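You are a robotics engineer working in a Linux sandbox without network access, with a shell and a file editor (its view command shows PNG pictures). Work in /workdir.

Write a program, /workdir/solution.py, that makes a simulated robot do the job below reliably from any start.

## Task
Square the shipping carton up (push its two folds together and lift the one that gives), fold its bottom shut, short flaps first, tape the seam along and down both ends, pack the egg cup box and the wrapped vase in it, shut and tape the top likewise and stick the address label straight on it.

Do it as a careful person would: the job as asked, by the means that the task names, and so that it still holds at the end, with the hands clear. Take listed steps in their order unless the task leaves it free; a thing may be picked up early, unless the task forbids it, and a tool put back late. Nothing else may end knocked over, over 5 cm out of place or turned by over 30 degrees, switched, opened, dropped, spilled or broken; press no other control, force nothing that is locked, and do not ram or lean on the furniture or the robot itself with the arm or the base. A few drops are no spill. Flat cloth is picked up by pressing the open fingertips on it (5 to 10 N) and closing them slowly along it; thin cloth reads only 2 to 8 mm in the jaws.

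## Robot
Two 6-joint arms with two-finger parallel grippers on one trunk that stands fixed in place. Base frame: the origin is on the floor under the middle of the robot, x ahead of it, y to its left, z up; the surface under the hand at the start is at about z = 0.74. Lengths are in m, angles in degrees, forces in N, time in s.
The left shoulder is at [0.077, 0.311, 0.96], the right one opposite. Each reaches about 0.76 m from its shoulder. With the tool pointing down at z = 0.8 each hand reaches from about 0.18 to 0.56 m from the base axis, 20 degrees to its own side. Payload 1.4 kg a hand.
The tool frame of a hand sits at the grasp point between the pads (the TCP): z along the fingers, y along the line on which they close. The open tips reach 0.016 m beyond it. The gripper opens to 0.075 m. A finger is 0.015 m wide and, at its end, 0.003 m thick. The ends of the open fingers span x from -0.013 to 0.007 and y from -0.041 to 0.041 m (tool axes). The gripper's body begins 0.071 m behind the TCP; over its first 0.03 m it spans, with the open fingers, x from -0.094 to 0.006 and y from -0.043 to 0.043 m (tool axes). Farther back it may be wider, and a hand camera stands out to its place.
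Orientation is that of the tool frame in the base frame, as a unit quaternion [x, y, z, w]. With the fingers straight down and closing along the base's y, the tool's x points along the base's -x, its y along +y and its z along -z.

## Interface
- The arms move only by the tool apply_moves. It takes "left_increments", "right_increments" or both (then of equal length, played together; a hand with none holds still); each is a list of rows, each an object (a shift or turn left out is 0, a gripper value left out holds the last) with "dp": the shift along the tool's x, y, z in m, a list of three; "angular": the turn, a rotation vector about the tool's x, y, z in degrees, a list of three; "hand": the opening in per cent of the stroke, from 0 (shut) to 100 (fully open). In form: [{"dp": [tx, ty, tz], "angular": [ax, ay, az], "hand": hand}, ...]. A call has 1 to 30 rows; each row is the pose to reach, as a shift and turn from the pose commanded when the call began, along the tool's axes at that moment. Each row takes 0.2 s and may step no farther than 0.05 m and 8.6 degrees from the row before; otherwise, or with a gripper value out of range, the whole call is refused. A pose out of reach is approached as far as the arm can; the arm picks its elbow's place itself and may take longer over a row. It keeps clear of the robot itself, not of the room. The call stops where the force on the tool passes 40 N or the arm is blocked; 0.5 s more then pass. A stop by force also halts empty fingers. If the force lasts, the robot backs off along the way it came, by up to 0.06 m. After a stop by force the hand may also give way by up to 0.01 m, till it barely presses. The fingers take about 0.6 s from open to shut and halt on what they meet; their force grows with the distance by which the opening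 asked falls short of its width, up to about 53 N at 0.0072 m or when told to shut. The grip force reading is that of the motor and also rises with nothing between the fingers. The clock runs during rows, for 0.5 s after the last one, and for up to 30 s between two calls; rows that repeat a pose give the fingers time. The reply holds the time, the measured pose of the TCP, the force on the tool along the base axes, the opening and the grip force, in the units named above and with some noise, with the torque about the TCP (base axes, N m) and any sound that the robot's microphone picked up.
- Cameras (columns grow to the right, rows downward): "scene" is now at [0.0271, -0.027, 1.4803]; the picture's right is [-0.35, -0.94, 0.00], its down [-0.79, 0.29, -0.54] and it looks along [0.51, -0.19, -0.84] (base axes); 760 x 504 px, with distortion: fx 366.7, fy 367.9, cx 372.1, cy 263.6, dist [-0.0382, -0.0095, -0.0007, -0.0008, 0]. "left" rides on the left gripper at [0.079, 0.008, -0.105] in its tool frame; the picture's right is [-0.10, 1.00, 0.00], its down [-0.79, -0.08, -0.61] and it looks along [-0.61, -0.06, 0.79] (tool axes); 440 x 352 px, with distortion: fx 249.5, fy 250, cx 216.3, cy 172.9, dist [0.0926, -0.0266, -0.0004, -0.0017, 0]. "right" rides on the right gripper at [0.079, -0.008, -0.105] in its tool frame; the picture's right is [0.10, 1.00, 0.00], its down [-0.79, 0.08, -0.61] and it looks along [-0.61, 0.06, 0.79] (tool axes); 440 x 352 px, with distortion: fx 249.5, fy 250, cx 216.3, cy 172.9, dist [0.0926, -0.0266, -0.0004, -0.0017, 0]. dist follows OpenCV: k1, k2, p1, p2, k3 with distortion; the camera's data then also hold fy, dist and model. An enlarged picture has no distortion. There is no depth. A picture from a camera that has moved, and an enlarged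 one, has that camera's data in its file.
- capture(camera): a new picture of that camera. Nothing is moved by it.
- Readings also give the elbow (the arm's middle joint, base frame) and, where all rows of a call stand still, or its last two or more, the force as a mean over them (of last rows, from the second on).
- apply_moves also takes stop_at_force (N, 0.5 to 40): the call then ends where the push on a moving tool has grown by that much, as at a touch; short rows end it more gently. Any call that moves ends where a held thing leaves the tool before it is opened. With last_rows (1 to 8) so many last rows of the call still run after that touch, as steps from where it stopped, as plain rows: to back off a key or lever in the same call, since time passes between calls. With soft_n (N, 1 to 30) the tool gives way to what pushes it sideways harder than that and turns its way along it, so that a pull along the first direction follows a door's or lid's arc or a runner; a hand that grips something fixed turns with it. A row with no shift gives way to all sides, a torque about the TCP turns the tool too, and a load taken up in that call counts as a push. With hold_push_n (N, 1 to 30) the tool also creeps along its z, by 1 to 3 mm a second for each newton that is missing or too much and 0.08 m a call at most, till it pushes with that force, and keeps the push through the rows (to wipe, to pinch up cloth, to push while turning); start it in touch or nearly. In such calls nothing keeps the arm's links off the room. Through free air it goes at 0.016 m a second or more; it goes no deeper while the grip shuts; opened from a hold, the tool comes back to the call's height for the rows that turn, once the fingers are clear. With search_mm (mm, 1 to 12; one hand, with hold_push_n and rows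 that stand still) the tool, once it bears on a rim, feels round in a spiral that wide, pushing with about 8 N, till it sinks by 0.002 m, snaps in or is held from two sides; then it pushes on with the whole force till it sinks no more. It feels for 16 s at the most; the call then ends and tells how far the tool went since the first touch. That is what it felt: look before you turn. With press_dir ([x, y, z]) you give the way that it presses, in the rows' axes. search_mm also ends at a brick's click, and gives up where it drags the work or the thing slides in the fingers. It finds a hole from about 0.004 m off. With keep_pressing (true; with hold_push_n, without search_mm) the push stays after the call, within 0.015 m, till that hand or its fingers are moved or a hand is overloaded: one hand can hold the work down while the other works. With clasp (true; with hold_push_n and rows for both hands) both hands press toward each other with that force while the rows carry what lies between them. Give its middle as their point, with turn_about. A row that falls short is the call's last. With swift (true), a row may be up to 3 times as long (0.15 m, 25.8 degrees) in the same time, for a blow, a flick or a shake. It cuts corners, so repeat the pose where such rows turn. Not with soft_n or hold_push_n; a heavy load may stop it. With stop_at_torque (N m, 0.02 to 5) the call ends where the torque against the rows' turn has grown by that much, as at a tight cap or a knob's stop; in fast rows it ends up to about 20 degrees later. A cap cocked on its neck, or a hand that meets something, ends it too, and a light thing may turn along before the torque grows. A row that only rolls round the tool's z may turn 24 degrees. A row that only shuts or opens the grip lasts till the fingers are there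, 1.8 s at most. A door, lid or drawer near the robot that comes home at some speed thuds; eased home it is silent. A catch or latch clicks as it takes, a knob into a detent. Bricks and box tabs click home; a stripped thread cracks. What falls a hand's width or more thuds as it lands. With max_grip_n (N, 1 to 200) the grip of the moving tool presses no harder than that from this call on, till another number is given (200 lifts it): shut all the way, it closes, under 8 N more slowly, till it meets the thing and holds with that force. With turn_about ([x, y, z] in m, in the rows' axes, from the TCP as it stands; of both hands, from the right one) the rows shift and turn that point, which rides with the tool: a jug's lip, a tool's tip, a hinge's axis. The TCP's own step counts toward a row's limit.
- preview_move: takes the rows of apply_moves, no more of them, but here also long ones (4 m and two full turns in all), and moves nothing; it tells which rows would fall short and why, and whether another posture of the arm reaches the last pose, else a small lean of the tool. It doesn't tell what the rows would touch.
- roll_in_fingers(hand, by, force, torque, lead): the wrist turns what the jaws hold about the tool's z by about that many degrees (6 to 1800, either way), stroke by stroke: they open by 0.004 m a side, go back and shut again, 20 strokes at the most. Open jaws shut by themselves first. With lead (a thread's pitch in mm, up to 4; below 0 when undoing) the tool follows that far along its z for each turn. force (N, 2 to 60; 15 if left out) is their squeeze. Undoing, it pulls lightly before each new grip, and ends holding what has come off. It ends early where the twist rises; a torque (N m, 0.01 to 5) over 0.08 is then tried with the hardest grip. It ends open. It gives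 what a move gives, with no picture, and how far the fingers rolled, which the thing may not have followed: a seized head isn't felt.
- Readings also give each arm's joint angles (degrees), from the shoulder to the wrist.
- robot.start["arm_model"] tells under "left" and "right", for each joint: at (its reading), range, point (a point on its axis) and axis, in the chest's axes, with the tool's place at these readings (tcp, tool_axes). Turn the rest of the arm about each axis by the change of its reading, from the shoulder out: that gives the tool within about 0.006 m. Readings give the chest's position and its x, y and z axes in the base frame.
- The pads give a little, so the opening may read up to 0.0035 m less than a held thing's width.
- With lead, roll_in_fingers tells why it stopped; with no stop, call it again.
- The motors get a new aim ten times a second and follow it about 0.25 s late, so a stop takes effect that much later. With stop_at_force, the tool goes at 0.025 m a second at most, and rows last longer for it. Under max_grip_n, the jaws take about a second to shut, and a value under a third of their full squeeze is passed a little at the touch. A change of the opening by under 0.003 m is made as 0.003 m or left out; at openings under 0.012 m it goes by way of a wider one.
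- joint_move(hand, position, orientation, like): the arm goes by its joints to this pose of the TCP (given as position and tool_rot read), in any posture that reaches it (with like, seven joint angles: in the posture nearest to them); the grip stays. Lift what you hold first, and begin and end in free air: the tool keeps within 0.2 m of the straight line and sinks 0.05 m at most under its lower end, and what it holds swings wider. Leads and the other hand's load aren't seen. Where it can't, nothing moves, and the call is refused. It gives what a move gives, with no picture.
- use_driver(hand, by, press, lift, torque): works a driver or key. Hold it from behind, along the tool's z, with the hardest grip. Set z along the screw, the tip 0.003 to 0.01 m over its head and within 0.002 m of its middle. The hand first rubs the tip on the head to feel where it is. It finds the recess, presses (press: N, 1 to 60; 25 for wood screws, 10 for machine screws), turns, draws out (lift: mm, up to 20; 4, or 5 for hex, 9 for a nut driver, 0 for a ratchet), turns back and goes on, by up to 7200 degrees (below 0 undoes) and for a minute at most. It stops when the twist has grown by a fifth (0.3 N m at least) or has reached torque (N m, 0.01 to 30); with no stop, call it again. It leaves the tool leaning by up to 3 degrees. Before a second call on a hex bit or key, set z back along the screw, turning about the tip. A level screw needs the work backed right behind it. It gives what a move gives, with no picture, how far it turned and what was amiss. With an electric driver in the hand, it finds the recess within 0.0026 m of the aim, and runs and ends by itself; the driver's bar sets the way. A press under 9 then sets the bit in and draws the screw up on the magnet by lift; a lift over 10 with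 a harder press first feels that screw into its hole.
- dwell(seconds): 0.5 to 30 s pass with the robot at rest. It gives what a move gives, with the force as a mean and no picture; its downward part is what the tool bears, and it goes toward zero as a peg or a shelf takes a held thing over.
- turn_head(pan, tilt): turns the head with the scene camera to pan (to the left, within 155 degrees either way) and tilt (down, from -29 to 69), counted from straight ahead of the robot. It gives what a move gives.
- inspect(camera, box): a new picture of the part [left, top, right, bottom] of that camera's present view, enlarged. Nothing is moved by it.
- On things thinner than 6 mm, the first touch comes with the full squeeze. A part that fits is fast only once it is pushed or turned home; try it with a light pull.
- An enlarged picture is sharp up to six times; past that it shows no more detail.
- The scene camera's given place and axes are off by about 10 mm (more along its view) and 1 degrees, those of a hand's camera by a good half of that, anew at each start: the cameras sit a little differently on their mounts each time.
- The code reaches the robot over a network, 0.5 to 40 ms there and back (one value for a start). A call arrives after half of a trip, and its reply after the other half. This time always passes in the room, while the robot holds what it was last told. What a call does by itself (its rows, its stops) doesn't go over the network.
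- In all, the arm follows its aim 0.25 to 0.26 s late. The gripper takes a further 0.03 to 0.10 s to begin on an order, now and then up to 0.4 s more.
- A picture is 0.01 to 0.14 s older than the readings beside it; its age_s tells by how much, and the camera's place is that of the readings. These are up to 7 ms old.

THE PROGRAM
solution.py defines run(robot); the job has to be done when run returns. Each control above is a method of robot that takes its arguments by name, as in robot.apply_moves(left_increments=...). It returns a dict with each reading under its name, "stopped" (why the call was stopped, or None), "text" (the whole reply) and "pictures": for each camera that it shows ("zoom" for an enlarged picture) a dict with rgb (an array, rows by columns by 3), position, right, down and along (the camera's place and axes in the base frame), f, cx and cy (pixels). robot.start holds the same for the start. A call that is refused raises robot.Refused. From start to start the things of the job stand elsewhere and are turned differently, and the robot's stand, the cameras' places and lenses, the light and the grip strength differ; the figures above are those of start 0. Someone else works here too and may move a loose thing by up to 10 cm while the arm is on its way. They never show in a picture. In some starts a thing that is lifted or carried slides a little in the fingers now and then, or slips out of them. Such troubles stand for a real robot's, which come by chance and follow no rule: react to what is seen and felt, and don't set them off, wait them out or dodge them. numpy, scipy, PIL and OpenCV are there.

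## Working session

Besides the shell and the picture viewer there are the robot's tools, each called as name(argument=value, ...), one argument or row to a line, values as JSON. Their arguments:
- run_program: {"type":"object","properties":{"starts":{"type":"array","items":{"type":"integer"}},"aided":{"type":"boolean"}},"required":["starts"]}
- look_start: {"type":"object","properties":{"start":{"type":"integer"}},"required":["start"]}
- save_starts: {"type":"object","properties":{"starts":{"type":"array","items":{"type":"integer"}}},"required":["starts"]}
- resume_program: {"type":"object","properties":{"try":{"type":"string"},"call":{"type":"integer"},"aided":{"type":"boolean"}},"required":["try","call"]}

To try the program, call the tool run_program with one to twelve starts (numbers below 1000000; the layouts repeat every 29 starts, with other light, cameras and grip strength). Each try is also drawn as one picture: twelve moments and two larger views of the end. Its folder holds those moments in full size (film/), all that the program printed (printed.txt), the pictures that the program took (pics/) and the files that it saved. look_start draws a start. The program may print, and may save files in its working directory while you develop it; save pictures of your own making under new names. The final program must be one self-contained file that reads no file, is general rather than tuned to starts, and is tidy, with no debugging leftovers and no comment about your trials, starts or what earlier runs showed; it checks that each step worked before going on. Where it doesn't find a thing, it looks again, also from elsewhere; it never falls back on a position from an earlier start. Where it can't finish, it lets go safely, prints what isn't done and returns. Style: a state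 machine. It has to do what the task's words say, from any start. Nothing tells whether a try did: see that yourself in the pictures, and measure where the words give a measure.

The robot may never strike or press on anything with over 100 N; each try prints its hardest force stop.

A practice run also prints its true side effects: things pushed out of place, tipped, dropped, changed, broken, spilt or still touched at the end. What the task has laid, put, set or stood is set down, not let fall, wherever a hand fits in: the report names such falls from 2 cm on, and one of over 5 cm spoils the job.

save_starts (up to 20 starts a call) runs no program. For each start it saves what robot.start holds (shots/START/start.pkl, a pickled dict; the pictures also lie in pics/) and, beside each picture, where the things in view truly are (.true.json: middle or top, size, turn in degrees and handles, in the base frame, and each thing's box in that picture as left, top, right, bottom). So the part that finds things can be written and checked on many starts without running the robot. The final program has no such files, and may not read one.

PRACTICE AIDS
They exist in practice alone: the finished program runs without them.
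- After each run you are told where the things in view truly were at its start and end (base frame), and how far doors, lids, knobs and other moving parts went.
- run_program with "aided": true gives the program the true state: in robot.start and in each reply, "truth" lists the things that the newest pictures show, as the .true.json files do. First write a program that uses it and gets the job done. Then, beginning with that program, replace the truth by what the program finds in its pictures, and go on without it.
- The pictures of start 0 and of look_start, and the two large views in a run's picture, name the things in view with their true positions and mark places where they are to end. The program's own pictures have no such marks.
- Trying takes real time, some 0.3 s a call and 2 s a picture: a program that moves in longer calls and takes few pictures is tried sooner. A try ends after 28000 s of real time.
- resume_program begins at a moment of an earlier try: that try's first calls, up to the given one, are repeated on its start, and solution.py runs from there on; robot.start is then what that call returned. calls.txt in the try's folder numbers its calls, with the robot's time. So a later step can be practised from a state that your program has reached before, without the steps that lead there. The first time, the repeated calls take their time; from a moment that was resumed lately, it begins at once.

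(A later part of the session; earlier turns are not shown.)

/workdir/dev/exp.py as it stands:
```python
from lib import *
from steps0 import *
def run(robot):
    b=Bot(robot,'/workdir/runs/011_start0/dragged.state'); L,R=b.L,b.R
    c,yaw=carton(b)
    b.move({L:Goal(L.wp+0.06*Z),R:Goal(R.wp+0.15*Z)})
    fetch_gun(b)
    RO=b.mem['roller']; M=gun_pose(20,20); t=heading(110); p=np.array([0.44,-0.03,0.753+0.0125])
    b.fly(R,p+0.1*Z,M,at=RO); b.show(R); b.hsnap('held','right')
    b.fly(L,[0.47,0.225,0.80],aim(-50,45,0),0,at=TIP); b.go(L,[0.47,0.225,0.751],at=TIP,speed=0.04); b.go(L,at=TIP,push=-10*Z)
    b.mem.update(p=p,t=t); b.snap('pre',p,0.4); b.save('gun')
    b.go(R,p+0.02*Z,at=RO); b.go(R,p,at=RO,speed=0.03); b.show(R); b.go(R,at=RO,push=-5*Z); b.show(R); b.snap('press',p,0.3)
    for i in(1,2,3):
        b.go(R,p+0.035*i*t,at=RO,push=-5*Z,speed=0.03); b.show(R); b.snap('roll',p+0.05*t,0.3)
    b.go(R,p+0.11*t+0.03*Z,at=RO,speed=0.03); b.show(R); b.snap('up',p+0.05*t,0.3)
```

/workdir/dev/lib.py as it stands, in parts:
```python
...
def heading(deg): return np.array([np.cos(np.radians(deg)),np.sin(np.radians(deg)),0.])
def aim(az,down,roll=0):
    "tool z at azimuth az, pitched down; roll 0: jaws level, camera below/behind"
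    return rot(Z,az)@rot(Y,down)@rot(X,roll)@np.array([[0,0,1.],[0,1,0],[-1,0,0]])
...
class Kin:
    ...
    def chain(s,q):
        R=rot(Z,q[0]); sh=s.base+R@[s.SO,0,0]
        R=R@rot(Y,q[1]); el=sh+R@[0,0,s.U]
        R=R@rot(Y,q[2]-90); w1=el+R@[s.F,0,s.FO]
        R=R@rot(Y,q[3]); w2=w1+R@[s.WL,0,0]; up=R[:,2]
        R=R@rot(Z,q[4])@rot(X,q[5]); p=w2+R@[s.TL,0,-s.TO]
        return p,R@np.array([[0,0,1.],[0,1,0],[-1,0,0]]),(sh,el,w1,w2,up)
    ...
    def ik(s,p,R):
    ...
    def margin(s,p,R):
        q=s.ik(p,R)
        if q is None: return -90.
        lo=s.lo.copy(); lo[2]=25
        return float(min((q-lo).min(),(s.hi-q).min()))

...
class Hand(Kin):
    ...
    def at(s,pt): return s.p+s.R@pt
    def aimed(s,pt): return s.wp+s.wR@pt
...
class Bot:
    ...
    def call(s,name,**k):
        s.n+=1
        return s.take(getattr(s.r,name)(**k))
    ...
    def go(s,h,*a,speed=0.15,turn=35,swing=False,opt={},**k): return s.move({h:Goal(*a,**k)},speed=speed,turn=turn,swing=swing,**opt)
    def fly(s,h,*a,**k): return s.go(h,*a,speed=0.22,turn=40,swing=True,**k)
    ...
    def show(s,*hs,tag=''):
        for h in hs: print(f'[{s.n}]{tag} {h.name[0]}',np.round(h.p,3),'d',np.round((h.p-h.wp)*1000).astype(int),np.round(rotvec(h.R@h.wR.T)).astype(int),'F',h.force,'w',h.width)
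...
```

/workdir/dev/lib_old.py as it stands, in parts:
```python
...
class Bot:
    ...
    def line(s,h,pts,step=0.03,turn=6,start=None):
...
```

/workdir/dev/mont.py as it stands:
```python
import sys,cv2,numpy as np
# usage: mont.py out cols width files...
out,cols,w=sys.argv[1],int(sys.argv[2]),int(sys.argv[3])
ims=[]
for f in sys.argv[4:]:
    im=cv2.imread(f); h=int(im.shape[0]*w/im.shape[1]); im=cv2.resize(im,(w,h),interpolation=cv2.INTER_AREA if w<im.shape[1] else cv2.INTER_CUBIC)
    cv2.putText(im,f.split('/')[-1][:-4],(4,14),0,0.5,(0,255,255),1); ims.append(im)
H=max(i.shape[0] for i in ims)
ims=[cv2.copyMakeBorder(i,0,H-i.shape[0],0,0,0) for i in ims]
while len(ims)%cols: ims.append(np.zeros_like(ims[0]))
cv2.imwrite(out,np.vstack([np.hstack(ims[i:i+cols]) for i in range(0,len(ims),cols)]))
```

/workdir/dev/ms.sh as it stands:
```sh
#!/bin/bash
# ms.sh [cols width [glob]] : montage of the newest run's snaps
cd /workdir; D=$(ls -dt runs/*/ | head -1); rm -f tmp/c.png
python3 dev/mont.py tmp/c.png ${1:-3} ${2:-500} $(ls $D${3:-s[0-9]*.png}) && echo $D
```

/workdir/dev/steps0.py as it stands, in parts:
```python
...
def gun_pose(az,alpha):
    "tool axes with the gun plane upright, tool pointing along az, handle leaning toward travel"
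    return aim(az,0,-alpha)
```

resume_program(
  try="011_start0",
  call=23,
  aided=true,
)

```text
start 0: the program crashed; ended at 43 s after 0 calls; force stops 0; side effects: none; picture: runs/023_start0/film.png
truly, at the start (base frame, m): shipping carton middle [0.418, -0.008, 0.742], turned -100.0 degrees; egg cup box middle [0.435, 0.176, 0.763], turned -57.0 degrees; shipping carton inside top [0.372, 0.001, 0.813], turned -100.0 degrees; wrapped vase middle [0.605, 0.137, 0.762], turned 7.0 degrees; address label middle [0.317, -0.351, 0.815], turned -76.0 degrees; shipping carton back bottom flap middle [0.305, -0.129, 0.751], turned to 0.0 degrees (shut 90.0, open 0.0); shipping carton back wall middle [0.393, -0.146, 0.751], turned to 178.0 degrees (shut 90.0, open 0.0); shipping carton front bottom flap middle [0.331, 0.008, 0.742], turned to 0.0 degrees (shut 90.0, open 0.0); shipping carton left bottom flap middle [0.34, 0.037, 0.748], turned to 0.0 degrees (shut 90.0, open 0.0); shipping carton back top flap middle [0.48, -0.162, 0.751], turned to 0.0 degrees (shut 90.0, open 0.0); label feeder middle [0.342, -0.344, 0.777], turned -76.0 degrees; shipping carton left wall middle [0.424, 0.022, 0.748], turned to 2.0 degrees (shut 90.0, open 0.0); shipping carton front top flap middle [0.506, -0.024, 0.742], turned to 0.0 degrees (shut 90.0, open 0.0); shipping carton left top flap middle [0.507, 0.006, 0.748], turned to 0.0 degrees (shut 90.0, open 0.0); red tape gun middle [0.593, -0.413, 0.769], turned 114.0 degrees
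truly, at the end (base frame, m): shipping carton middle [0.414, 0.148, 0.742], turned -92.0 degrees; egg cup box middle [0.501, 0.296, 0.763], turned -46.0 degrees; shipping carton inside top [0.366, 0.15, 0.813], turned -92.0 degrees; wrapped vase middle [0.514, 0.459, 0.762], turned 31.0 degrees; address label middle [0.317, -0.351, 0.815], turned -76.0 degrees; shipping carton back wall middle [0.408, 0.008, 0.751], turned to 178.0 degrees (shut 90.0, open 0.0); shipping carton left wall middle [0.415, 0.178, 0.748], turned to 2.0 degrees (shut 90.0, open 0.0); shipping carton left bottom flap middle [0.33, 0.181, 0.748], turned to 0.0 degrees (shut 90.0, open 0.0); shipping carton back bottom flap middle [0.319, 0.012, 0.751], turned to 0.0 degrees (shut 90.0, open 0.0); shipping carton front bottom flap middle [0.325, 0.151, 0.742], turned to 0.1 degrees (shut 90.0, open 0.0); shipping carton back top flap middle [0.497, 0.004, 0.751], turned to 0.0 degrees (shut 90.0, open 0.0); shipping carton left top flap middle [0.5, 0.174, 0.748], turned to -0.1 degrees (shut 90.0, open 0.0); shipping carton front top flap middle [0.502, 0.144, 0.742], turned to 0.1 degrees (shut 90.0, open 0.0); label feeder middle [0.342, -0.344, 0.777], turned -76.0 degrees; leaflet middle [0.8, 0.016, 0.873], turned -88.0 degrees; red tape gun middle [0.593, -0.413, 0.769], turned 114.0 degrees
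truly, parts that move: shipping carton back bottom flap turns from 90 (shut) to 0 (open) degrees: 0 at the start, 0 to 0 on the way, 0 at the end; shipping carton back wall turns from 90 (shut) to 0 (open) degrees: 178 at the start, 178 to 178 on the way, 178 at the end; shipping carton front bottom flap turns from 90 (shut) to 0 (open) degrees: 0 at the start, 0 to 0.1 on the way, 0.1 at the end; shipping carton left bottom flap turns from 90 (shut) to 0 (open) degrees: 0 at the start, 0 to 0 on the way, 0 at the end; shipping carton back top flap turns from 90 (shut) to 0 (open) degrees: 0 at the start, 0 to 0 on the way, 0 at the end; shipping carton left wall turns from 90 (shut) to 0 (open) degrees: 2 at the start, 2 to 2 on the way, 2 at the end; shipping carton front top flap turns from 90 (shut) to 0 (open) degrees: 0 at the start, 0 to 0.1 on the way, 0.1 at the end; shipping carton left top flap turns from 90 (shut) to 0 (open) degrees: 0 at the start, -0.1 to 0 on the way, -0.1 at the end
Traceback (most recent call last):
  File "solution.py", line 5, in run
    exp.run(robot)
    ~~~~~~~^^^^^^^
  File "/workdir/dev/exp.py", line 6, in run
    b.move({L:Goal(L.wp+0.06*Z),R:Goal(R.wp+0.15*Z)})
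    ~~~~~~^^^^^^^^^^^^^^^^^^^^^^^^^^^^^^^^^^^^^^^^^^^
  File "/workdir/dev/lib.py", line 120, in move
    if q1 is None: raise RuntimeError('unreachable %s %s'%(h.name,p1))
                   ^^^^^^^^^^^^^^^^^^^^^^^^^^^^^^^^^^^^^^^^^^^^^^^^^^^
RuntimeError: unreachable right [ 0.4   -0.01   0.959]
```

```bash
cd /workdir; bash dev/ms.sh 4 380
```

```text
ls: cannot access 'runs/023_start0/s[0-9]*.png': No such file or directory
Traceback (most recent call last):
  File "/workdir/dev/mont.py", line 8, in <module>
    H=max(i.shape[0] for i in ims)
ValueError: max() iterable argument is empty
```

View /workdir/tmp/c.png

```text
The path /workdir/tmp/c.png does not exist. Please provide a valid path.
```

```bash
cd /workdir; sed -i 's/b.move({L:Goal(L.wp+0.06\*Z),R:Goal(R.wp+0.15\*Z)})/b.move({R:Goal([0.45,-0.2,0.95],aim(0,50,0))},swing=True)/' dev/exp.py; python3 dev/dry.py | tail -8
```

```text
line 27 right margin 5 [ 0.6196 -0.4685  0.9606] [-29.  61.  30.  57.  36.  47.]
dry ok
```

resume_program(
  try="011_start0",
  call=23,
  aided=true,
)

```text
start 0: the program ran to its end; ended at 76 s after 24 calls; force stops 0; side effects: pot carton left is still touched; parcel gun is still touched; picture: runs/024_start0/film.png
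truly, at the start (base frame, m): shipping carton middle [0.418, -0.008, 0.742], turned -100.0 degrees; egg cup box middle [0.435, 0.176, 0.763], turned -57.0 degrees; shipping carton inside top [0.372, 0.001, 0.813], turned -100.0 degrees; wrapped vase middle [0.605, 0.137, 0.762], turned 7.0 degrees; address label middle [0.317, -0.351, 0.815], turned -76.0 degrees; shipping carton back bottom flap middle [0.305, -0.129, 0.751], turned to 0.0 degrees (shut 90.0, open 0.0); shipping carton back wall middle [0.393, -0.146, 0.751], turned to 178.0 degrees (shut 90.0, open 0.0); shipping carton front bottom flap middle [0.331, 0.008, 0.742], turned to 0.0 degrees (shut 90.0, open 0.0); shipping carton left bottom flap middle [0.34, 0.037, 0.748], turned to 0.0 degrees (shut 90.0, open 0.0); shipping carton back top flap middle [0.48, -0.162, 0.751], turned to 0.0 degrees (shut 90.0, open 0.0); label feeder middle [0.342, -0.344, 0.777], turned -76.0 degrees; shipping carton left wall middle [0.424, 0.022, 0.748], turned to 2.0 degrees (shut 90.0, open 0.0); shipping carton front top flap middle [0.506, -0.024, 0.742], turned to 0.0 degrees (shut 90.0, open 0.0); shipping carton left top flap middle [0.507, 0.006, 0.748], turned to 0.0 degrees (shut 90.0, open 0.0); red tape gun middle [0.593, -0.413, 0.769], turned 114.0 degrees
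truly, at the end (base frame, m): egg cup box middle [0.501, 0.296, 0.763], turned -46.0 degrees; shipping carton inside top [0.366, 0.15, 0.814], turned -92.0 degrees; address label middle [0.317, -0.351, 0.815], turned -76.0 degrees; shipping carton left wall middle [0.415, 0.178, 0.748], turned to 2.0 degrees (shut 90.0, open 0.0); shipping carton left top flap middle [0.499, 0.174, 0.748], turned to -0.1 degrees (shut 90.0, open 0.0); red tape gun middle [0.419, 0.084, 0.948], turned -45.0 degrees; shipping carton left bottom flap middle [0.33, 0.181, 0.748], turned to 0.0 degrees (shut 90.0, open 0.0); shipping carton front bottom flap middle [0.325, 0.151, 0.742], turned to 0.1 degrees (shut 90.0, open 0.0); shipping carton back wall middle [0.408, 0.008, 0.751], turned to 178.0 degrees (shut 90.0, open 0.0); shipping carton back top flap middle [0.497, 0.004, 0.751], turned to 0.0 degrees (shut 90.0, open 0.0); shipping carton back bottom flap middle [0.319, 0.011, 0.751], turned to 0.0 degrees (shut 90.0, open 0.0); leaflet middle [0.8, 0.016, 0.873], turned -88.0 degrees
truly, parts that move: shipping carton back bottom flap turns from 90 (shut) to 0 (open) degrees: 0 at the start, 0 to 0 on the way, 0 at the end; shipping carton back wall turns from 90 (shut) to 0 (open) degrees: 178 at the start, 178 to 178 on the way, 178 at the end; shipping carton front bottom flap turns from 90 (shut) to 0 (open) degrees: 0 at the start, 0 to 0.1 on the way, 0.1 at the end; shipping carton left bottom flap turns from 90 (shut) to 0 (open) degrees: 0 at the start, 0 to 0 on the way, 0 at the end; shipping carton back top flap turns from 90 (shut) to 0 (open) degrees: 0 at the start, 0 to 0 on the way, 0 at the end; shipping carton left wall turns from 90 (shut) to 0 (open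) degrees: 2 at the start, 2 to 2 on the way, 2 at the end; shipping carton front top flap turns from 90 (shut) to 0 (open) degrees: 0 at the start, 0 to 0.1 on the way, 0.1 at the end; shipping carton left top flap turns from 90 (shut) to 0 (open) degrees: 0 at the start, -0.1 to 0 on the way, -0.1 at the end
[27] r [ 0.644 -0.461  0.77 ] d [ 2  1 10] [ 0 -1  0] F [-3.5  2.7  0.9] w 0.0522
[28] r [ 0.645 -0.462  0.769] d [3 0 9] [ 0 -1  0] F [-2.6  0.5  1.4] w 0.0388
[29] r [ 0.618 -0.472  0.914] d [  1   1 -16] [1 1 0] F [ 0.7 -0.7 -4.5] w 0.0218
[30] r [0.434 0.017 1.052] d [ -5   8 -19] [-1  3  2] F [ 1.7  1.9 -4.2] w 0.0218
CHECKPOINT gun call 35
[37] r [0.433 0.011 0.966] d [-5  1 -5] [0 1 0] F [-1.2  0.4 -3.1] w 0.0218
[38] r [0.432 0.005 0.954] d [ -6  -4 -18] [-2  2  0] F [-0.2 -0.1  0.4] w 0.0218
[40] r [0.424 0.04  0.954] d [ -3  -3 -17] [-3  2  0] F [-0.2 -1.4 -1.9] w 0.0218
[42] r [0.412 0.073 0.955] d [ -3  -3 -16] [-2  2  0] F [-1.5 -1.5 -0.1] w 0.0218
[44] r [0.401 0.105 0.956] d [ -2  -3 -15] [-2  2  0] F [-0.1 -1.7 -1.6] w 0.0218
[46] r [0.4   0.114 0.992] d [-1  2 -9] [0 1 0] F [ 0.3 -0.3 -4.9] w 0.0218
```

```bash
cd /workdir; bash dev/ms.sh 4 380
```

```text
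runs/024_start0/
```

View /workdir/tmp/c.png

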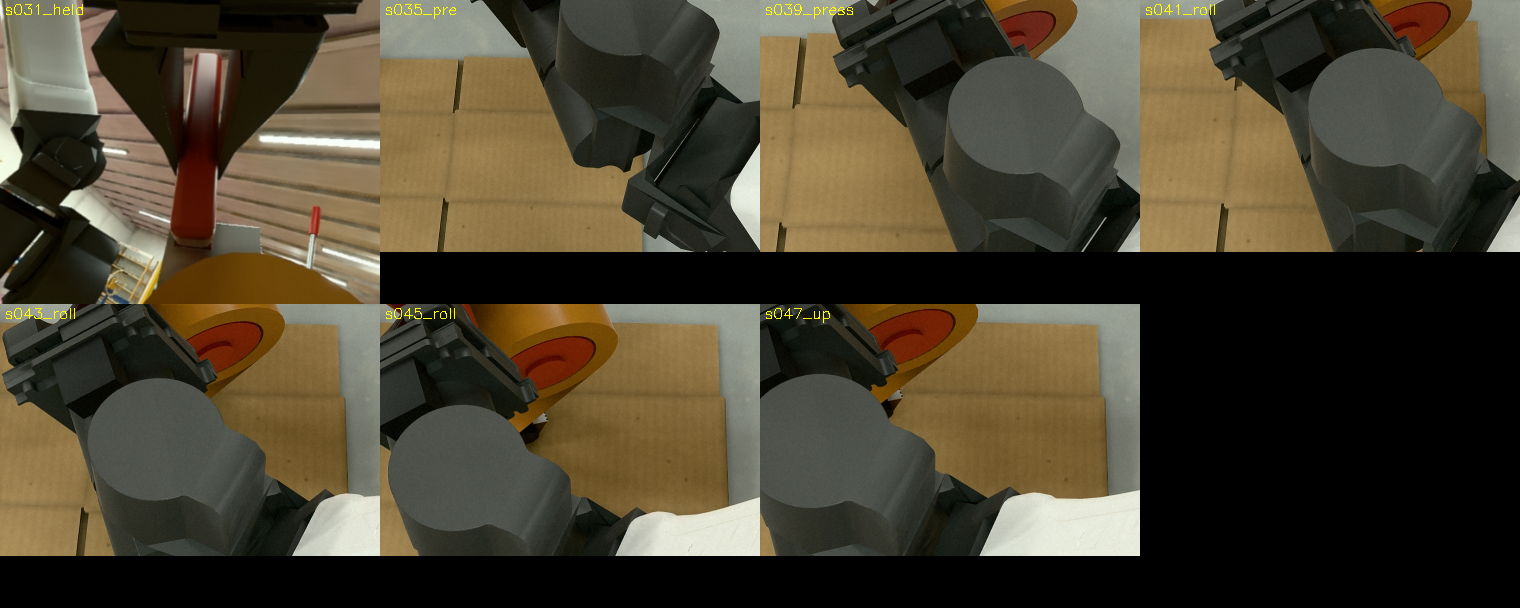

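```bash
cd /workdir; cat > dev/exp.py <<'E'
from lib import *
from steps0 import *
def run(robot):
    b=Bot(robot,'/workdir/runs/024_start0/gun.state'); L,R=b.L,b.R
    RO=b.mem['roller']; t=b.mem['t']
    for x,al,f in((0.44,20,14),(0.48,-10,10),(0.40,55,10)):
        p=np.array([x,-0.04,0.753+0.0125-0.006]); M=gun_pose(20,al)
        b.go(R,p+0.04*Z,M,at=RO); b.go(R,p,at=RO,speed=0.03); b.go(R,at=RO,push=-f*Z); b.show(R); b.hzoom('press','left',R.at(RO),0.2)
        b.go(R,p+0.08*t,at=RO,push=-f*Z,speed=0.03); b.show(R); b.hzoom('roll','left',R.at(RO),0.2)
        b.go(R,at=RO); b.go(R,p+0.09*t+0.04*Z,at=RO,speed=0.03); b.show(R); b.hzoom('up','left',R.at(RO),0.2)
    b.go(R,[0.45,-0.2,0.9],gun_pose(0,20),at=RO); b.snap('end',p,0.5)
E
python3 dev/dry.py | tail -8
```

```text
dry ok
```

resume_program(
  try="024_start0",
  call=35,
  aided=true,
)

```text
start 0: the program ran to its end; ended at 104 s after 38 calls; force stops 0; side effects: pot carton left is still touched; parcel gun is still touched; picture: runs/025_start0/film.png
truly, at the start (base frame, m): shipping carton middle [0.418, -0.008, 0.742], turned -100.0 degrees; egg cup box middle [0.435, 0.176, 0.763], turned -57.0 degrees; shipping carton inside top [0.372, 0.001, 0.813], turned -100.0 degrees; wrapped vase middle [0.605, 0.137, 0.762], turned 7.0 degrees; address label middle [0.317, -0.351, 0.815], turned -76.0 degrees; shipping carton back bottom flap middle [0.305, -0.129, 0.751], turned to 0.0 degrees (shut 90.0, open 0.0); shipping carton back wall middle [0.393, -0.146, 0.751], turned to 178.0 degrees (shut 90.0, open 0.0); shipping carton front bottom flap middle [0.331, 0.008, 0.742], turned to 0.0 degrees (shut 90.0, open 0.0); shipping carton left bottom flap middle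 [0.34, 0.037, 0.748], turned to 0.0 degrees (shut 90.0, open 0.0); shipping carton back top flap middle [0.48, -0.162, 0.751], turned to 0.0 degrees (shut 90.0, open 0.0); label feeder middle [0.342, -0.344, 0.777], turned -76.0 degrees; shipping carton left wall middle [0.424, 0.022, 0.748], turned to 2.0 degrees (shut 90.0, open 0.0); shipping carton front top flap middle [0.506, -0.024, 0.742], turned to 0.0 degrees (shut 90.0, open 0.0); shipping carton left top flap middle [0.507, 0.006, 0.748], turned to 0.0 degrees (shut 90.0, open 0.0); red tape gun middle [0.593, -0.413, 0.769], turned 114.0 degrees
truly, at the end (base frame, m): shipping carton middle [0.413, 0.148, 0.742], turned -92.0 degrees; egg cup box middle [0.501, 0.296, 0.763], turned -46.0 degrees; shipping carton inside top [0.366, 0.15, 0.814], turned -92.0 degrees; address label middle [0.317, -0.351, 0.815], turned -76.0 degrees; shipping carton left wall middle [0.415, 0.178, 0.748], turned to 2.0 degrees (shut 90.0, open 0.0); shipping carton left top flap middle [0.499, 0.174, 0.748], turned to -0.1 degrees (shut 90.0, open 0.0); red tape gun middle [0.467, -0.206, 1.061], turned -64.0 degrees; shipping carton front top flap middle [0.502, 0.144, 0.742], turned to 0.2 degrees (shut 90.0, open 0.0); shipping carton left bottom flap middle [0.33, 0.181, 0.748], turned to 0.0 degrees (shut 90.0, open 0.0); shipping carton front bottom flap middle [0.325, 0.151, 0.742], turned to 0.1 degrees (shut 90.0, open 0.0); shipping carton back wall middle [0.408, 0.008, 0.751], turned to 178.0 degrees (shut 90.0, open 0.0); shipping carton back top flap middle [0.497, 0.004, 0.75], turned to 0.5 degrees (shut 90.0, open 0.0); shipping carton back bottom flap middle [0.319, 0.011, 0.751], turned to 0.0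 degrees (shut 90.0, open 0.0); label feeder middle [0.342, -0.344, 0.777], turned -76.0 degrees; leaflet middle [0.8, 0.016, 0.873], turned -88.0 degrees
truly, parts that move: shipping carton back bottom flap turns from 90 (shut) to 0 (open) degrees: 0 at the start, 0 to 0 on the way, 0 at the end; shipping carton back wall turns from 90 (shut) to 0 (open) degrees: 178 at the start, 178 to 178 on the way, 178 at the end; shipping carton front bottom flap turns from 90 (shut) to 0 (open) degrees: 0 at the start, 0 to 0.1 on the way, 0.1 at the end; shipping carton left bottom flap turns from 90 (shut) to 0 (open) degrees: 0 at the start, 0 to 0 on the way, 0 at the end; shipping carton back top flap turns from 90 (shut) to 0 (open) degrees: 0 at the start, 0 to 0.6 on the way, 0.5 at the end; shipping carton left wall turns from 90 (shut) to 0 (open) degrees: 2 at the start, 2 to 2 on the way, 2 at the end; shipping carton front top flap turns from 90 (shut) to 0 (open) degrees: 0 at the start, 0 to 0.2 on the way, 0.2 at the end; shipping carton left top flap turns from 90 (shut) to 0 (open) degrees: 0 at the start, -0.1 to 0 on the way, -0.1 at the end
[38] r [ 0.435 -0.006  0.951] d [ -3  -5 -14] [-2  1  0] F [-1.7 -0.7  9.2] w 0.0218
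[41] r [0.413 0.069 0.952] d [  2  -6 -13] [-4  1 -1] F [-0.9 -2.   8.8] w 0.0218
[45] r [0.408 0.084 0.998] d [ 1  0 -7] [-1  0  0] F [ 0.3 -0.9 -5. ] w 0.0218
[50] r [ 0.511 -0.106  0.942] d [ -4  -5 -15] [-1  2  0] F [-0.5 -1.5  5.3] w 0.0218
[53] r [ 0.488 -0.031  0.943] d [  1  -4 -13] [-1  2 -1] F [-0.1 -1.9  5.9] w 0.0218
[57] r [ 0.484 -0.016  0.986] d [  0   2 -11] [0 1 0] F [-0.4 -0.8 -5.5] w 0.0218
[62] r [0.359 0.106 0.905] d [-2  2 -2] [3 1 0] F [ 0.3 -1.9  3.2] w 0.0218
[65] r [0.334 0.179 0.906] d [ 1  0 -1] [2 1 0] F [-0.2 -3.7  5.6] w 0.0218
[69] r [0.33  0.188 0.934] d [  0   0 -12] [0 0 0] F [-0.1  0.2 -5.9] w 0.0218
```

```bash
cd /workdir; bash dev/ms.sh 4 380
```

```text
runs/025_start0/
```

View /workdir/tmp/c.png

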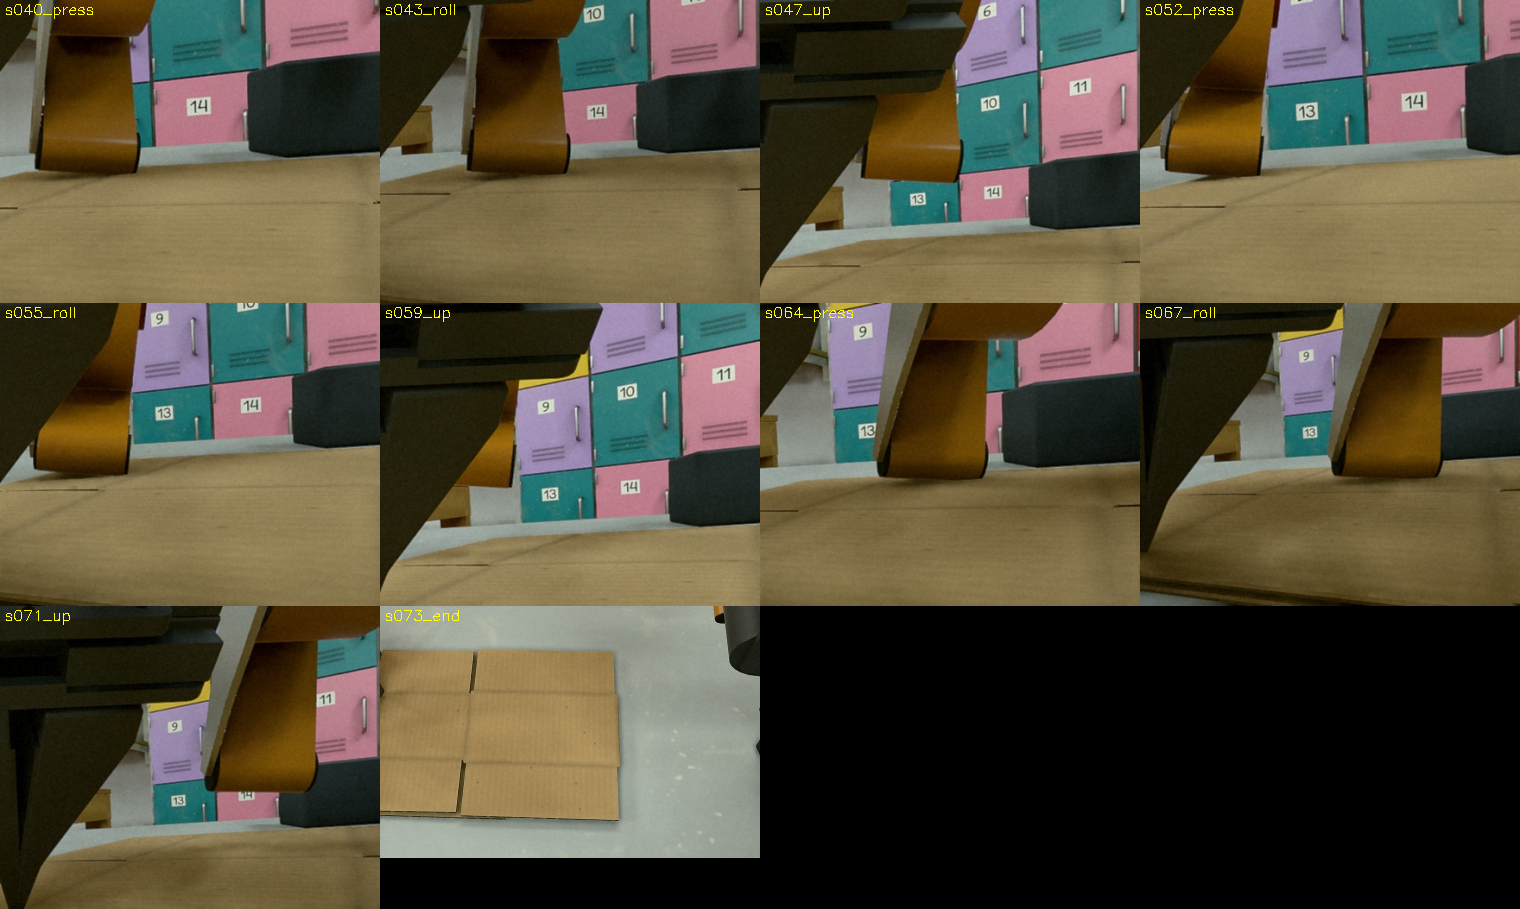

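```bash
cd /workdir; cat > dev/exp.py <<'E'
from lib import *
from steps0 import *
def run(robot):
    b=Bot(robot,'/workdir/runs/024_start0/gun.state'); L,R=b.L,b.R
    RO=b.mem['roller']; t=b.mem['t']
    def stroke(p,t,M,f,n=0.08):
        b.go(R,p+0.04*Z,M,at=RO,swing=True); b.go(R,p,at=RO,speed=0.03); b.go(R,at=RO,push=-f*Z); b.show(R)
        b.go(R,p+n*t,at=RO,push=-f*Z,speed=0.03); b.show(R); b.hzoom('roll','left',R.at(RO),0.2)
        b.go(R,at=RO); b.go(R,p+n*t+0.04*Z,at=RO,speed=0.03); b.show(R); b.hzoom('up','left',R.at(RO),0.2)
    stroke(np.array([0.43,-0.04,0.76]),t,aim(20,5,-20),10)
    b.go(L,at=TIP); b.go(L,[0.47,0.225,0.80],at=TIP); b.fly(L,[0.525,0.235,0.80],aim(-60,40,0),at=TIP); b.go(L,[0.525,0.235,0.751],at=TIP,speed=0.04); b.go(L,at=TIP,push=-8*Z)
    b.go(R,R.aimed(RO)+0.03*Z,at=RO)
    stroke(np.array([0.43,0.175,0.758]),-X,aim(88,5,-20),10)
    b.go(R,[0.45,-0.1,0.9],gun_pose(20,20),at=RO,swing=True); b.snap('end',[0.42,0.1,0.75],0.5)
E
python3 dev/dry.py | tail -8
```

```text
dry ok
```

resume_program(
  try="024_start0",
  call=35,
  aided=true,
)

```text
start 0: the program ran to its end; ended at 98 s after 28 calls; force stops 0; side effects: parcel gun is still touched; parcel gift is still touched; picture: runs/026_start0/film.png
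truly, at the start (base frame, m): shipping carton middle [0.418, -0.008, 0.742], turned -100.0 degrees; egg cup box middle [0.435, 0.176, 0.763], turned -57.0 degrees; shipping carton inside top [0.372, 0.001, 0.813], turned -100.0 degrees; wrapped vase middle [0.605, 0.137, 0.762], turned 7.0 degrees; address label middle [0.317, -0.351, 0.815], turned -76.0 degrees; shipping carton back bottom flap middle [0.305, -0.129, 0.751], turned to 0.0 degrees (shut 90.0, open 0.0); shipping carton back wall middle [0.393, -0.146, 0.751], turned to 178.0 degrees (shut 90.0, open 0.0); shipping carton front bottom flap middle [0.331, 0.008, 0.742], turned to 0.0 degrees (shut 90.0, open 0.0); shipping carton left bottom flap middle [0.34, 0.037, 0.748], turned to 0.0 degrees (shut 90.0, open 0.0); shipping carton back top flap middle [0.48, -0.162, 0.751], turned to 0.0 degrees (shut 90.0, open 0.0); label feeder middle [0.342, -0.344, 0.777], turned -76.0 degrees; shipping carton left wall middle [0.424, 0.022, 0.748], turned to 2.0 degrees (shut 90.0, open 0.0); shipping carton front top flap middle [0.506, -0.024, 0.742], turned to 0.0 degrees (shut 90.0, open 0.0); shipping carton left top flap middle [0.507, 0.006, 0.748], turned to 0.0 degrees (shut 90.0, open 0.0); red tape gun middle [0.593, -0.413, 0.769], turned 114.0 degrees
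truly, at the end (base frame, m): shipping carton middle [0.414, 0.147, 0.742], turned -92.0 degrees; egg cup box middle [0.501, 0.295, 0.763], turned -46.0 degrees; shipping carton inside top [0.367, 0.149, 0.813], turned -92.0 degrees; wrapped vase middle [0.514, 0.459, 0.762], turned 31.0 degrees; address label middle [0.317, -0.351, 0.815], turned -76.0 degrees; shipping carton left top flap middle [0.5, 0.174, 0.748], turned to -0.1 degrees (shut 90.0, open 0.0); red tape gun middle [0.461, -0.089, 1.056], turned -56.0 degrees; shipping carton front top flap middle [0.502, 0.144, 0.742], turned to 0.1 degrees (shut 90.0, open 0.0); shipping carton left wall middle [0.415, 0.178, 0.748], turned to 2.0 degrees (shut 90.0, open 0.0); shipping carton left bottom flap middle [0.33, 0.181, 0.748], turned to 0.3 degrees (shut 90.0, open 0.0); shipping carton front bottom flap middle [0.325, 0.151, 0.742], turned to 0.1 degrees (shut 90.0, open 0.0); shipping carton back top flap middle [0.497, 0.004, 0.751], turned to 0.0 degrees (shut 90.0, open 0.0); shipping carton back wall middle [0.408, 0.008, 0.751], turned to 178.0 degrees (shut 90.0, open 0.0); shipping carton back bottom flap middle [0.319, 0.011, 0.751], turned to 0.0 degrees (shut 90.0, open 0.0); leaflet middle [0.8, 0.016, 0.873], turned -88.0 degrees; label feeder middle [0.342, -0.344, 0.777], turned -76.0 degrees
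truly, parts that move: shipping carton back bottom flap turns from 90 (shut) to 0 (open) degrees: 0 at the start, 0 to 0 on the way, 0 at the end; shipping carton back wall turns from 90 (shut) to 0 (open) degrees: 178 at the start, 178 to 178 on the way, 178 at the end; shipping carton front bottom flap turns from 90 (shut) to 0 (open) degrees: 0 at the start, 0 to 0.1 on the way, 0.1 at the end; shipping carton left bottom flap turns from 90 (shut) to 0 (open) degrees: 0 at the start, 0 to 0.3 on the way, 0.3 at the end; shipping carton back top flap turns from 90 (shut) to 0 (open) degrees: 0 at the start, 0 to 0 on the way, 0 at the end; shipping carton left wall turns from 90 (shut) to 0 (open) degrees: 2 at the start, 2 to 2 on the way, 2 at the end; shipping carton front top flap turns from 90 (shut) to 0 (open) degrees: 0 at the start, 0 to 0.1 on the way, 0.1 at the end; shipping carton left top flap turns from 90 (shut) to 0 (open) degrees: 0 at the start, -0.1 to 0 on the way, -0.1 at the end
[38] r [0.442 0.003 0.954] d [-3 -3 -9] [0 1 0] F [-1.2 -0.8  5.8] w 0.0218
[39] r [0.418 0.078 0.956] d [ 1 -3 -8] [-1  1  0] F [-0.7 -2.6  4.8] w 0.0218
[43] r [0.418 0.083 0.994] d [ 0  2 -9] [1 1 0] F [ 0.9 -0.9 -5.3] w 0.0218
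[54] r [0.397 0.197 0.95 ] d [  3  -9 -12] [-2  2 -1] F [-1.  -3.5  7. ] w 0.0218
[55] r [0.313 0.203 0.949] d [  0  -3 -13] [-1  0  0] F [2.8 2.2 3.4] w 0.0218
[59] r [0.312 0.204 0.981] d [ -1  -2 -21] [-2  3  0] F [-0.2 -0.3 -6.1] w 0.0218
```

```bash
cd /workdir; bash dev/ms.sh 5 300
```

```text
runs/026_start0/
```

View /workdir/tmp/c.png

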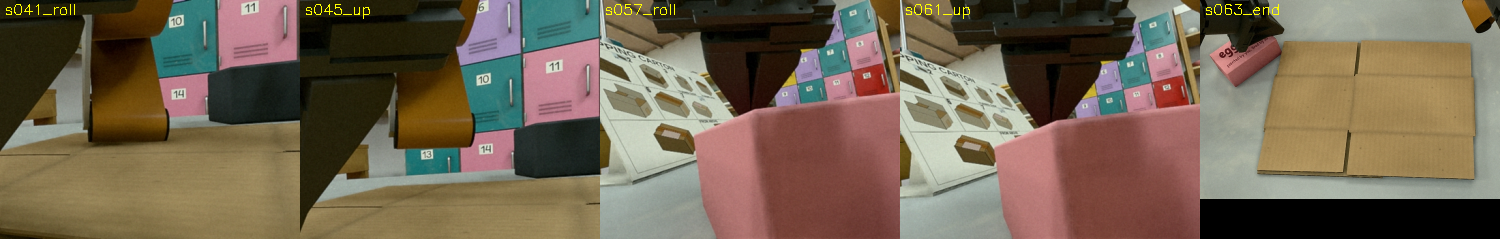

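```bash
cd /workdir
cat > dev/exp.py <<'E'
from lib import *
from steps0 import *
def run(robot):
    b=Bot(robot,'/workdir/runs/024_start0/gun.state'); L,R=b.L,b.R
    RO=b.mem['roller']; t=b.mem['t']
    def stroke(p,t,M,f,n=0.07,M2=None):
        b.go(R,p+0.04*Z,M,at=RO,swing=True); b.go(R,p,at=RO,speed=0.03); b.go(R,at=RO,push=-f*Z); b.call('dwell',seconds=3); b.show(R); b.snap('p',p,0.15)
        if M2 is not None: b.go(R,p+0.01*t,M2,at=RO,push=-f*Z,turn=15)
        b.go(R,p+n*t,at=RO,push=-f*Z,speed=0.03); b.show(R); b.snap('roll',p+0.03*t,0.2)
        b.go(R,at=RO); b.go(R,p+n*t+0.04*Z,at=RO,speed=0.03); b.show(R); b.snap('up',p+0.03*t,0.2)
    stroke(np.array([0.41,0.02,0.762]),t,aim(20,5,52),8,M2=aim(20,5,25))
    stroke(np.array([0.38,0.08,0.76]),-t,aim(20,5,35),8)
    b.go(R,[0.45,-0.1,0.9],gun_pose(20,20),at=RO,swing=True); b.snap('end',[0.42,0.1,0.75],0.5)
E
python3 dev/dry.py | tail -8
```

```text
line 7 right margin 1 [ 0.4932 -0.1449  0.924 ] [ 12.  29. 148. -87.   8.  55.]
line 7 right margin 1 [ 0.4954 -0.1444  0.8935] [ 12.  34. 146. -87.   8.  55.]
line 7 right margin 1 [ 0.4886 -0.1537  0.8256] [ 12.  43. 145. -87.   7.  45.]
line 8 right margin 4 [ 0.4803 -0.1469  0.8344] [ 15.  39. 147. -84.   5.  40.]
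line 7 right margin 5 [ 0.4566 -0.047   0.9363] [ 34.  25. 146. -83. -14.  39.]
line 10 right margin 4 [ 0.4808 -0.1144  0.9421] [ 21.  23. 149. -84.  -1.  36.]
dry ok
```

resume_program(
  try="024_start0",
  call=35,
  aided=true,
)

```text
start 0: the program ran to its end; ended at 99 s after 23 calls; force stops 0; side effects: pot carton left is still touched; parcel gun is still touched; picture: runs/027_start0/film.png
truly, at the start (base frame, m): shipping carton middle [0.418, -0.008, 0.742], turned -100.0 degrees; egg cup box middle [0.435, 0.176, 0.763], turned -57.0 degrees; shipping carton inside top [0.372, 0.001, 0.813], turned -100.0 degrees; wrapped vase middle [0.605, 0.137, 0.762], turned 7.0 degrees; address label middle [0.317, -0.351, 0.815], turned -76.0 degrees; shipping carton back bottom flap middle [0.305, -0.129, 0.751], turned to 0.0 degrees (shut 90.0, open 0.0); shipping carton back wall middle [0.393, -0.146, 0.751], turned to 178.0 degrees (shut 90.0, open 0.0); shipping carton front bottom flap middle [0.331, 0.008, 0.742], turned to 0.0 degrees (shut 90.0, open 0.0); shipping carton left bottom flap middle [0.34, 0.037, 0.748], turned to 0.0 degrees (shut 90.0, open 0.0); shipping carton back top flap middle [0.48, -0.162, 0.751], turned to 0.0 degrees (shut 90.0, open 0.0); label feeder middle [0.342, -0.344, 0.777], turned -76.0 degrees; shipping carton left wall middle [0.424, 0.022, 0.748], turned to 2.0 degrees (shut 90.0, open 0.0); shipping carton front top flap middle [0.506, -0.024, 0.742], turned to 0.0 degrees (shut 90.0, open 0.0); shipping carton left top flap middle [0.507, 0.006, 0.748], turned to 0.0 degrees (shut 90.0, open 0.0); red tape gun middle [0.593, -0.413, 0.769], turned 114.0 degrees
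truly, at the end (base frame, m): shipping carton middle [0.413, 0.148, 0.742], turned -92.0 degrees; egg cup box middle [0.501, 0.296, 0.763], turned -46.0 degrees; shipping carton inside top [0.366, 0.15, 0.814], turned -92.0 degrees; address label middle [0.317, -0.351, 0.815], turned -76.0 degrees; shipping carton left wall middle [0.415, 0.178, 0.748], turned to 2.0 degrees (shut 90.0, open 0.0); shipping carton left top flap middle [0.5, 0.174, 0.748], turned to -0.1 degrees (shut 90.0, open 0.0); red tape gun middle [0.468, -0.085, 1.065], turned -42.0 degrees; shipping carton front top flap middle [0.502, 0.144, 0.742], turned to 0.2 degrees (shut 90.0, open 0.0); shipping carton left bottom flap middle [0.33, 0.181, 0.748], turned to 0.0 degrees (shut 90.0, open 0.0); shipping carton front bottom flap middle [0.325, 0.151, 0.742], turned to 0.1 degrees (shut 90.0, open 0.0); shipping carton back wall middle [0.408, 0.008, 0.751], turned to 178.0 degrees (shut 90.0, open 0.0); shipping carton back top flap middle [0.497, 0.004, 0.75], turned to 0.3 degrees (shut 90.0, open 0.0); shipping carton back bottom flap middle [0.319, 0.011, 0.751], turned to 0.0 degrees (shut 90.0, open 0.0); leaflet middle [0.8, 0.016, 0.873], turned -88.0 degrees
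truly, parts that move: shipping carton back bottom flap turns from 90 (shut) to 0 (open) degrees: 0 at the start, 0 to 0 on the way, 0 at the end; shipping carton back wall turns from 90 (shut) to 0 (open) degrees: 178 at the start, 178 to 178 on the way, 178 at the end; shipping carton front bottom flap turns from 90 (shut) to 0 (open) degrees: 0 at the start, 0 to 0.1 on the way, 0.1 at the end; shipping carton left bottom flap turns from 90 (shut) to 0 (open) degrees: 0 at the start, 0 to 0 on the way, 0 at the end; shipping carton back top flap turns from 90 (shut) to 0 (open) degrees: 0 at the start, 0 to 0.4 on the way, 0.3 at the end; shipping carton left wall turns from 90 (shut) to 0 (open) degrees: 2 at the start, 2 to 2 on the way, 2 at the end; shipping carton front top flap turns from 90 (shut) to 0 (open) degrees: 0 at the start, 0 to 0.2 on the way, 0.2 at the end; shipping carton left top flap turns from 90 (shut) to 0 (open) degrees: 0 at the start, -0.1 to 0 on the way, -0.1 at the end
!! limit right [ 12.  29. 148. -87.   8.  55.]
!! limit right [ 12.  31. 147. -89.   8.  55.]
!! limit right [ 12.  33. 147. -90.   8.  55.]
!! limit right [ 12.  34. 146. -92.   8.  55.]
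!! limit right [ 12.  36. 146. -93.   8.  55.]
!! limit right [ 12.  38. 145. -95.   8.  55.]
!! limit right [ 12.  39. 144. -96.   8.  55.]
!! limit right [ 12.  41. 144. -97.   8.  55.]
!! limit right [ 12.  42. 144. -93.   7.  50.]
!! limit right [ 12.  43. 145. -89.   7.  45.]
[39] r [ 0.503 -0.142  0.866] d [11  4  7] [3 4 0] F [ 0.7  0.4 17.3] w 0.0218
[42] r [ 0.452 -0.02   0.923] d [ 0 -4 -9] [-2  1 -1] F [-1.3 -2.3  3.8] w 0.0218
[45] r [ 0.451 -0.017  0.963] d [-1  0 -9] [ 0  1 -1] F [-0.2 -0.1 -5.6] w 0.0218
[50] r [ 0.45  -0.054  0.897] d [ -4  -4 -10] [-1  2  0] F [ 0.5 -0.3  4. ] w 0.0218
[52] r [ 0.472 -0.115  0.897] d [ -6   0 -10] [0 2 0] F [1.4 2.  1.7] w 0.0218
[55] r [ 0.477 -0.115  0.939] d [ 0  0 -8] [0 1 0] F [-1.1  0.1 -6. ] w 0.0218
```

```bash
cd /workdir; bash dev/ms.sh 4 380
```

```text
runs/027_start0/
```

View /workdir/tmp/c.png

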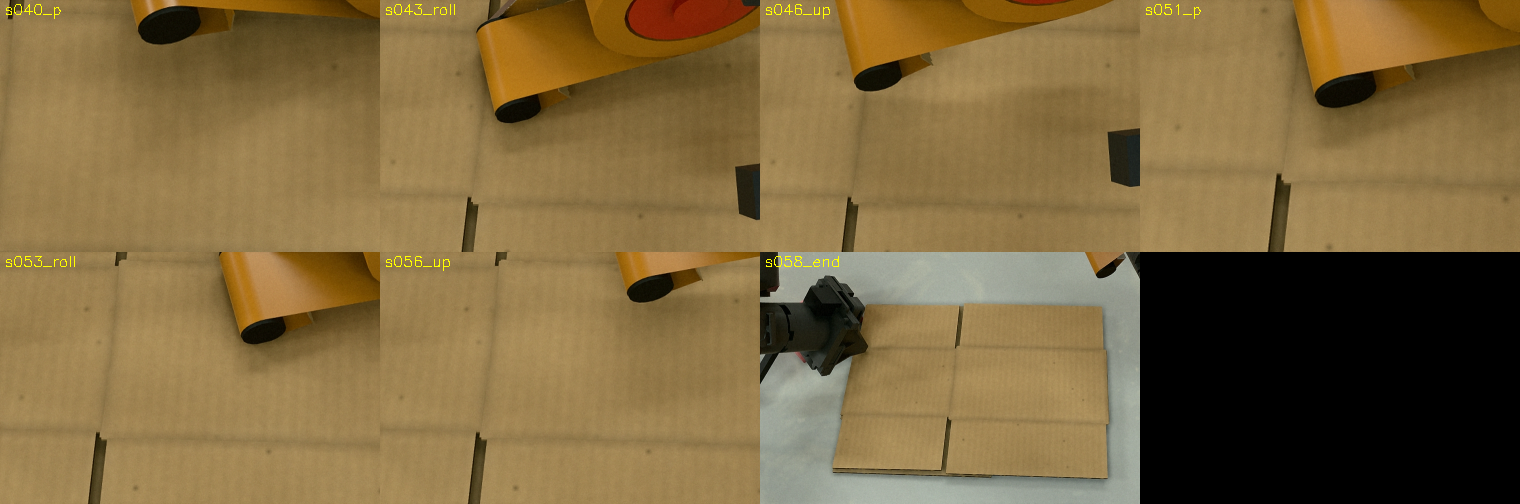

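```bash
cd /workdir
cat > tmp/tp.py <<'E'
import sys; sys.path.insert(0,'/workdir/dev')
from lib import *
R=Hand('right'); RO=np.array([0.196,0.035,-0.012])
def path(c,T,top):
    t=heading(T); c=np.r_[c,top]; r=0.0125
    return [(c-(0.104+r+0.02)*t-0.06*Z,-5),(c-(0.104+r)*t-0.06*Z,-5),(c-0.11*t+r*Z,0),(c+r*Z,30),(c+0.11*t+r*Z,58),(c+(0.104+r)*t-0.07*Z,60),(c+(0.104+r)*t-0.07*Z,35)]
for T in(90,105,120,135,150,165,180):
    print('T',T)
    for x in(0.40,0.44,0.48,0.52):
        row=[]
        for y in(-0.05,0,0.05,0.1,0.15):
            m=99; near=9
            for top in(0.92,0.854):
                for p,al in path((x,y),T,top):
                    M=aim(T-90,0,-al); P=p-M@RO; m=min(m,R.margin(P,M))
                    q=R.ik(P,M)
                    if q is not None:
                        for pt in(R.chain(q)[2][2],R.chain(q)[2][3],P-0.1*M[:,0]): near=min(near,np.hypot(pt[0],pt[1]))
            row.append('%4d/%2d'%(m,near*100))
        print('  x',x,' '.join(row))
E
python3 tmp/tp.py
```

```text
T 90
  x 0.4    8/21  -90/21  -90/22  -90/22  -90/21
  x 0.44    2/24  -90/24  -90/26  -90/25  -90/24
  x 0.48  -90/28  -90/28  -90/29  -90/28  -90/28
  x 0.52  -90/31  -90/32  -90/33  -90/32  -90/31
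T 105
  x 0.4   17/17   20/19  -90/20  -90/21  -90/24
  x 0.44   24/21   24/23  -90/23  -90/24  -90/27
  x 0.48   26/24   16/26  -90/27  -90/28  -90/30
  x 0.52   28/28   -6/29  -90/30  -90/31  -90/33
T 120
  x 0.4   21/12   25/14   26/16   13/19  -90/21
  x 0.44   22/15   27/17   28/19    7/22  -90/24
  x 0.48   23/18   30/20   32/23  -90/25  -90/27
  x 0.52   26/21   34/23   31/26  -90/28  -90/31
T 135
  x 0.4    7/ 7   15/ 7   23/10   31/14   34/17
  x 0.44    8/10   16/10   24/13   33/16   33/20
  x 0.48    9/13   17/14   25/16   34/19   30/22
  x 0.52   11/16   18/17   27/19   36/22   24/25
T 150
  x 0.4   -7/ 6    1/ 6    9/ 5   17/ 7   25/11
  x 0.44   -7/10    1/ 9    9/ 8   17/10   26/13
  x 0.48   -5/14    2/13   10/12   18/13   27/15
  x 0.52   -3/17    4/15   12/15   17/16   -8/18
T 165
  x 0.4  -29/ 8  -15/ 9   -5/ 6    2/ 7   10/ 6
  x 0.44  -27/11  -14/12   -5/10    3/10   10/ 9
  x 0.48  -23/14  -12/15   -3/14  -90/13  -90/12
  x 0.52  -90/18  -90/19  -90/17  -90/16  -90/16
T 180
  x 0.4 -113/ 5  -45/ 4  -23/ 7  -11/10  -90/ 9
  x 0.44  -74/ 9  -37/ 8  -90/10  -90/14  -90/13
  x 0.48  -90/13  -90/12  -90/13  -90/16  -90/16
  x 0.52  -90/16  -90/16  -90/17  -90/19  -90/19
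```

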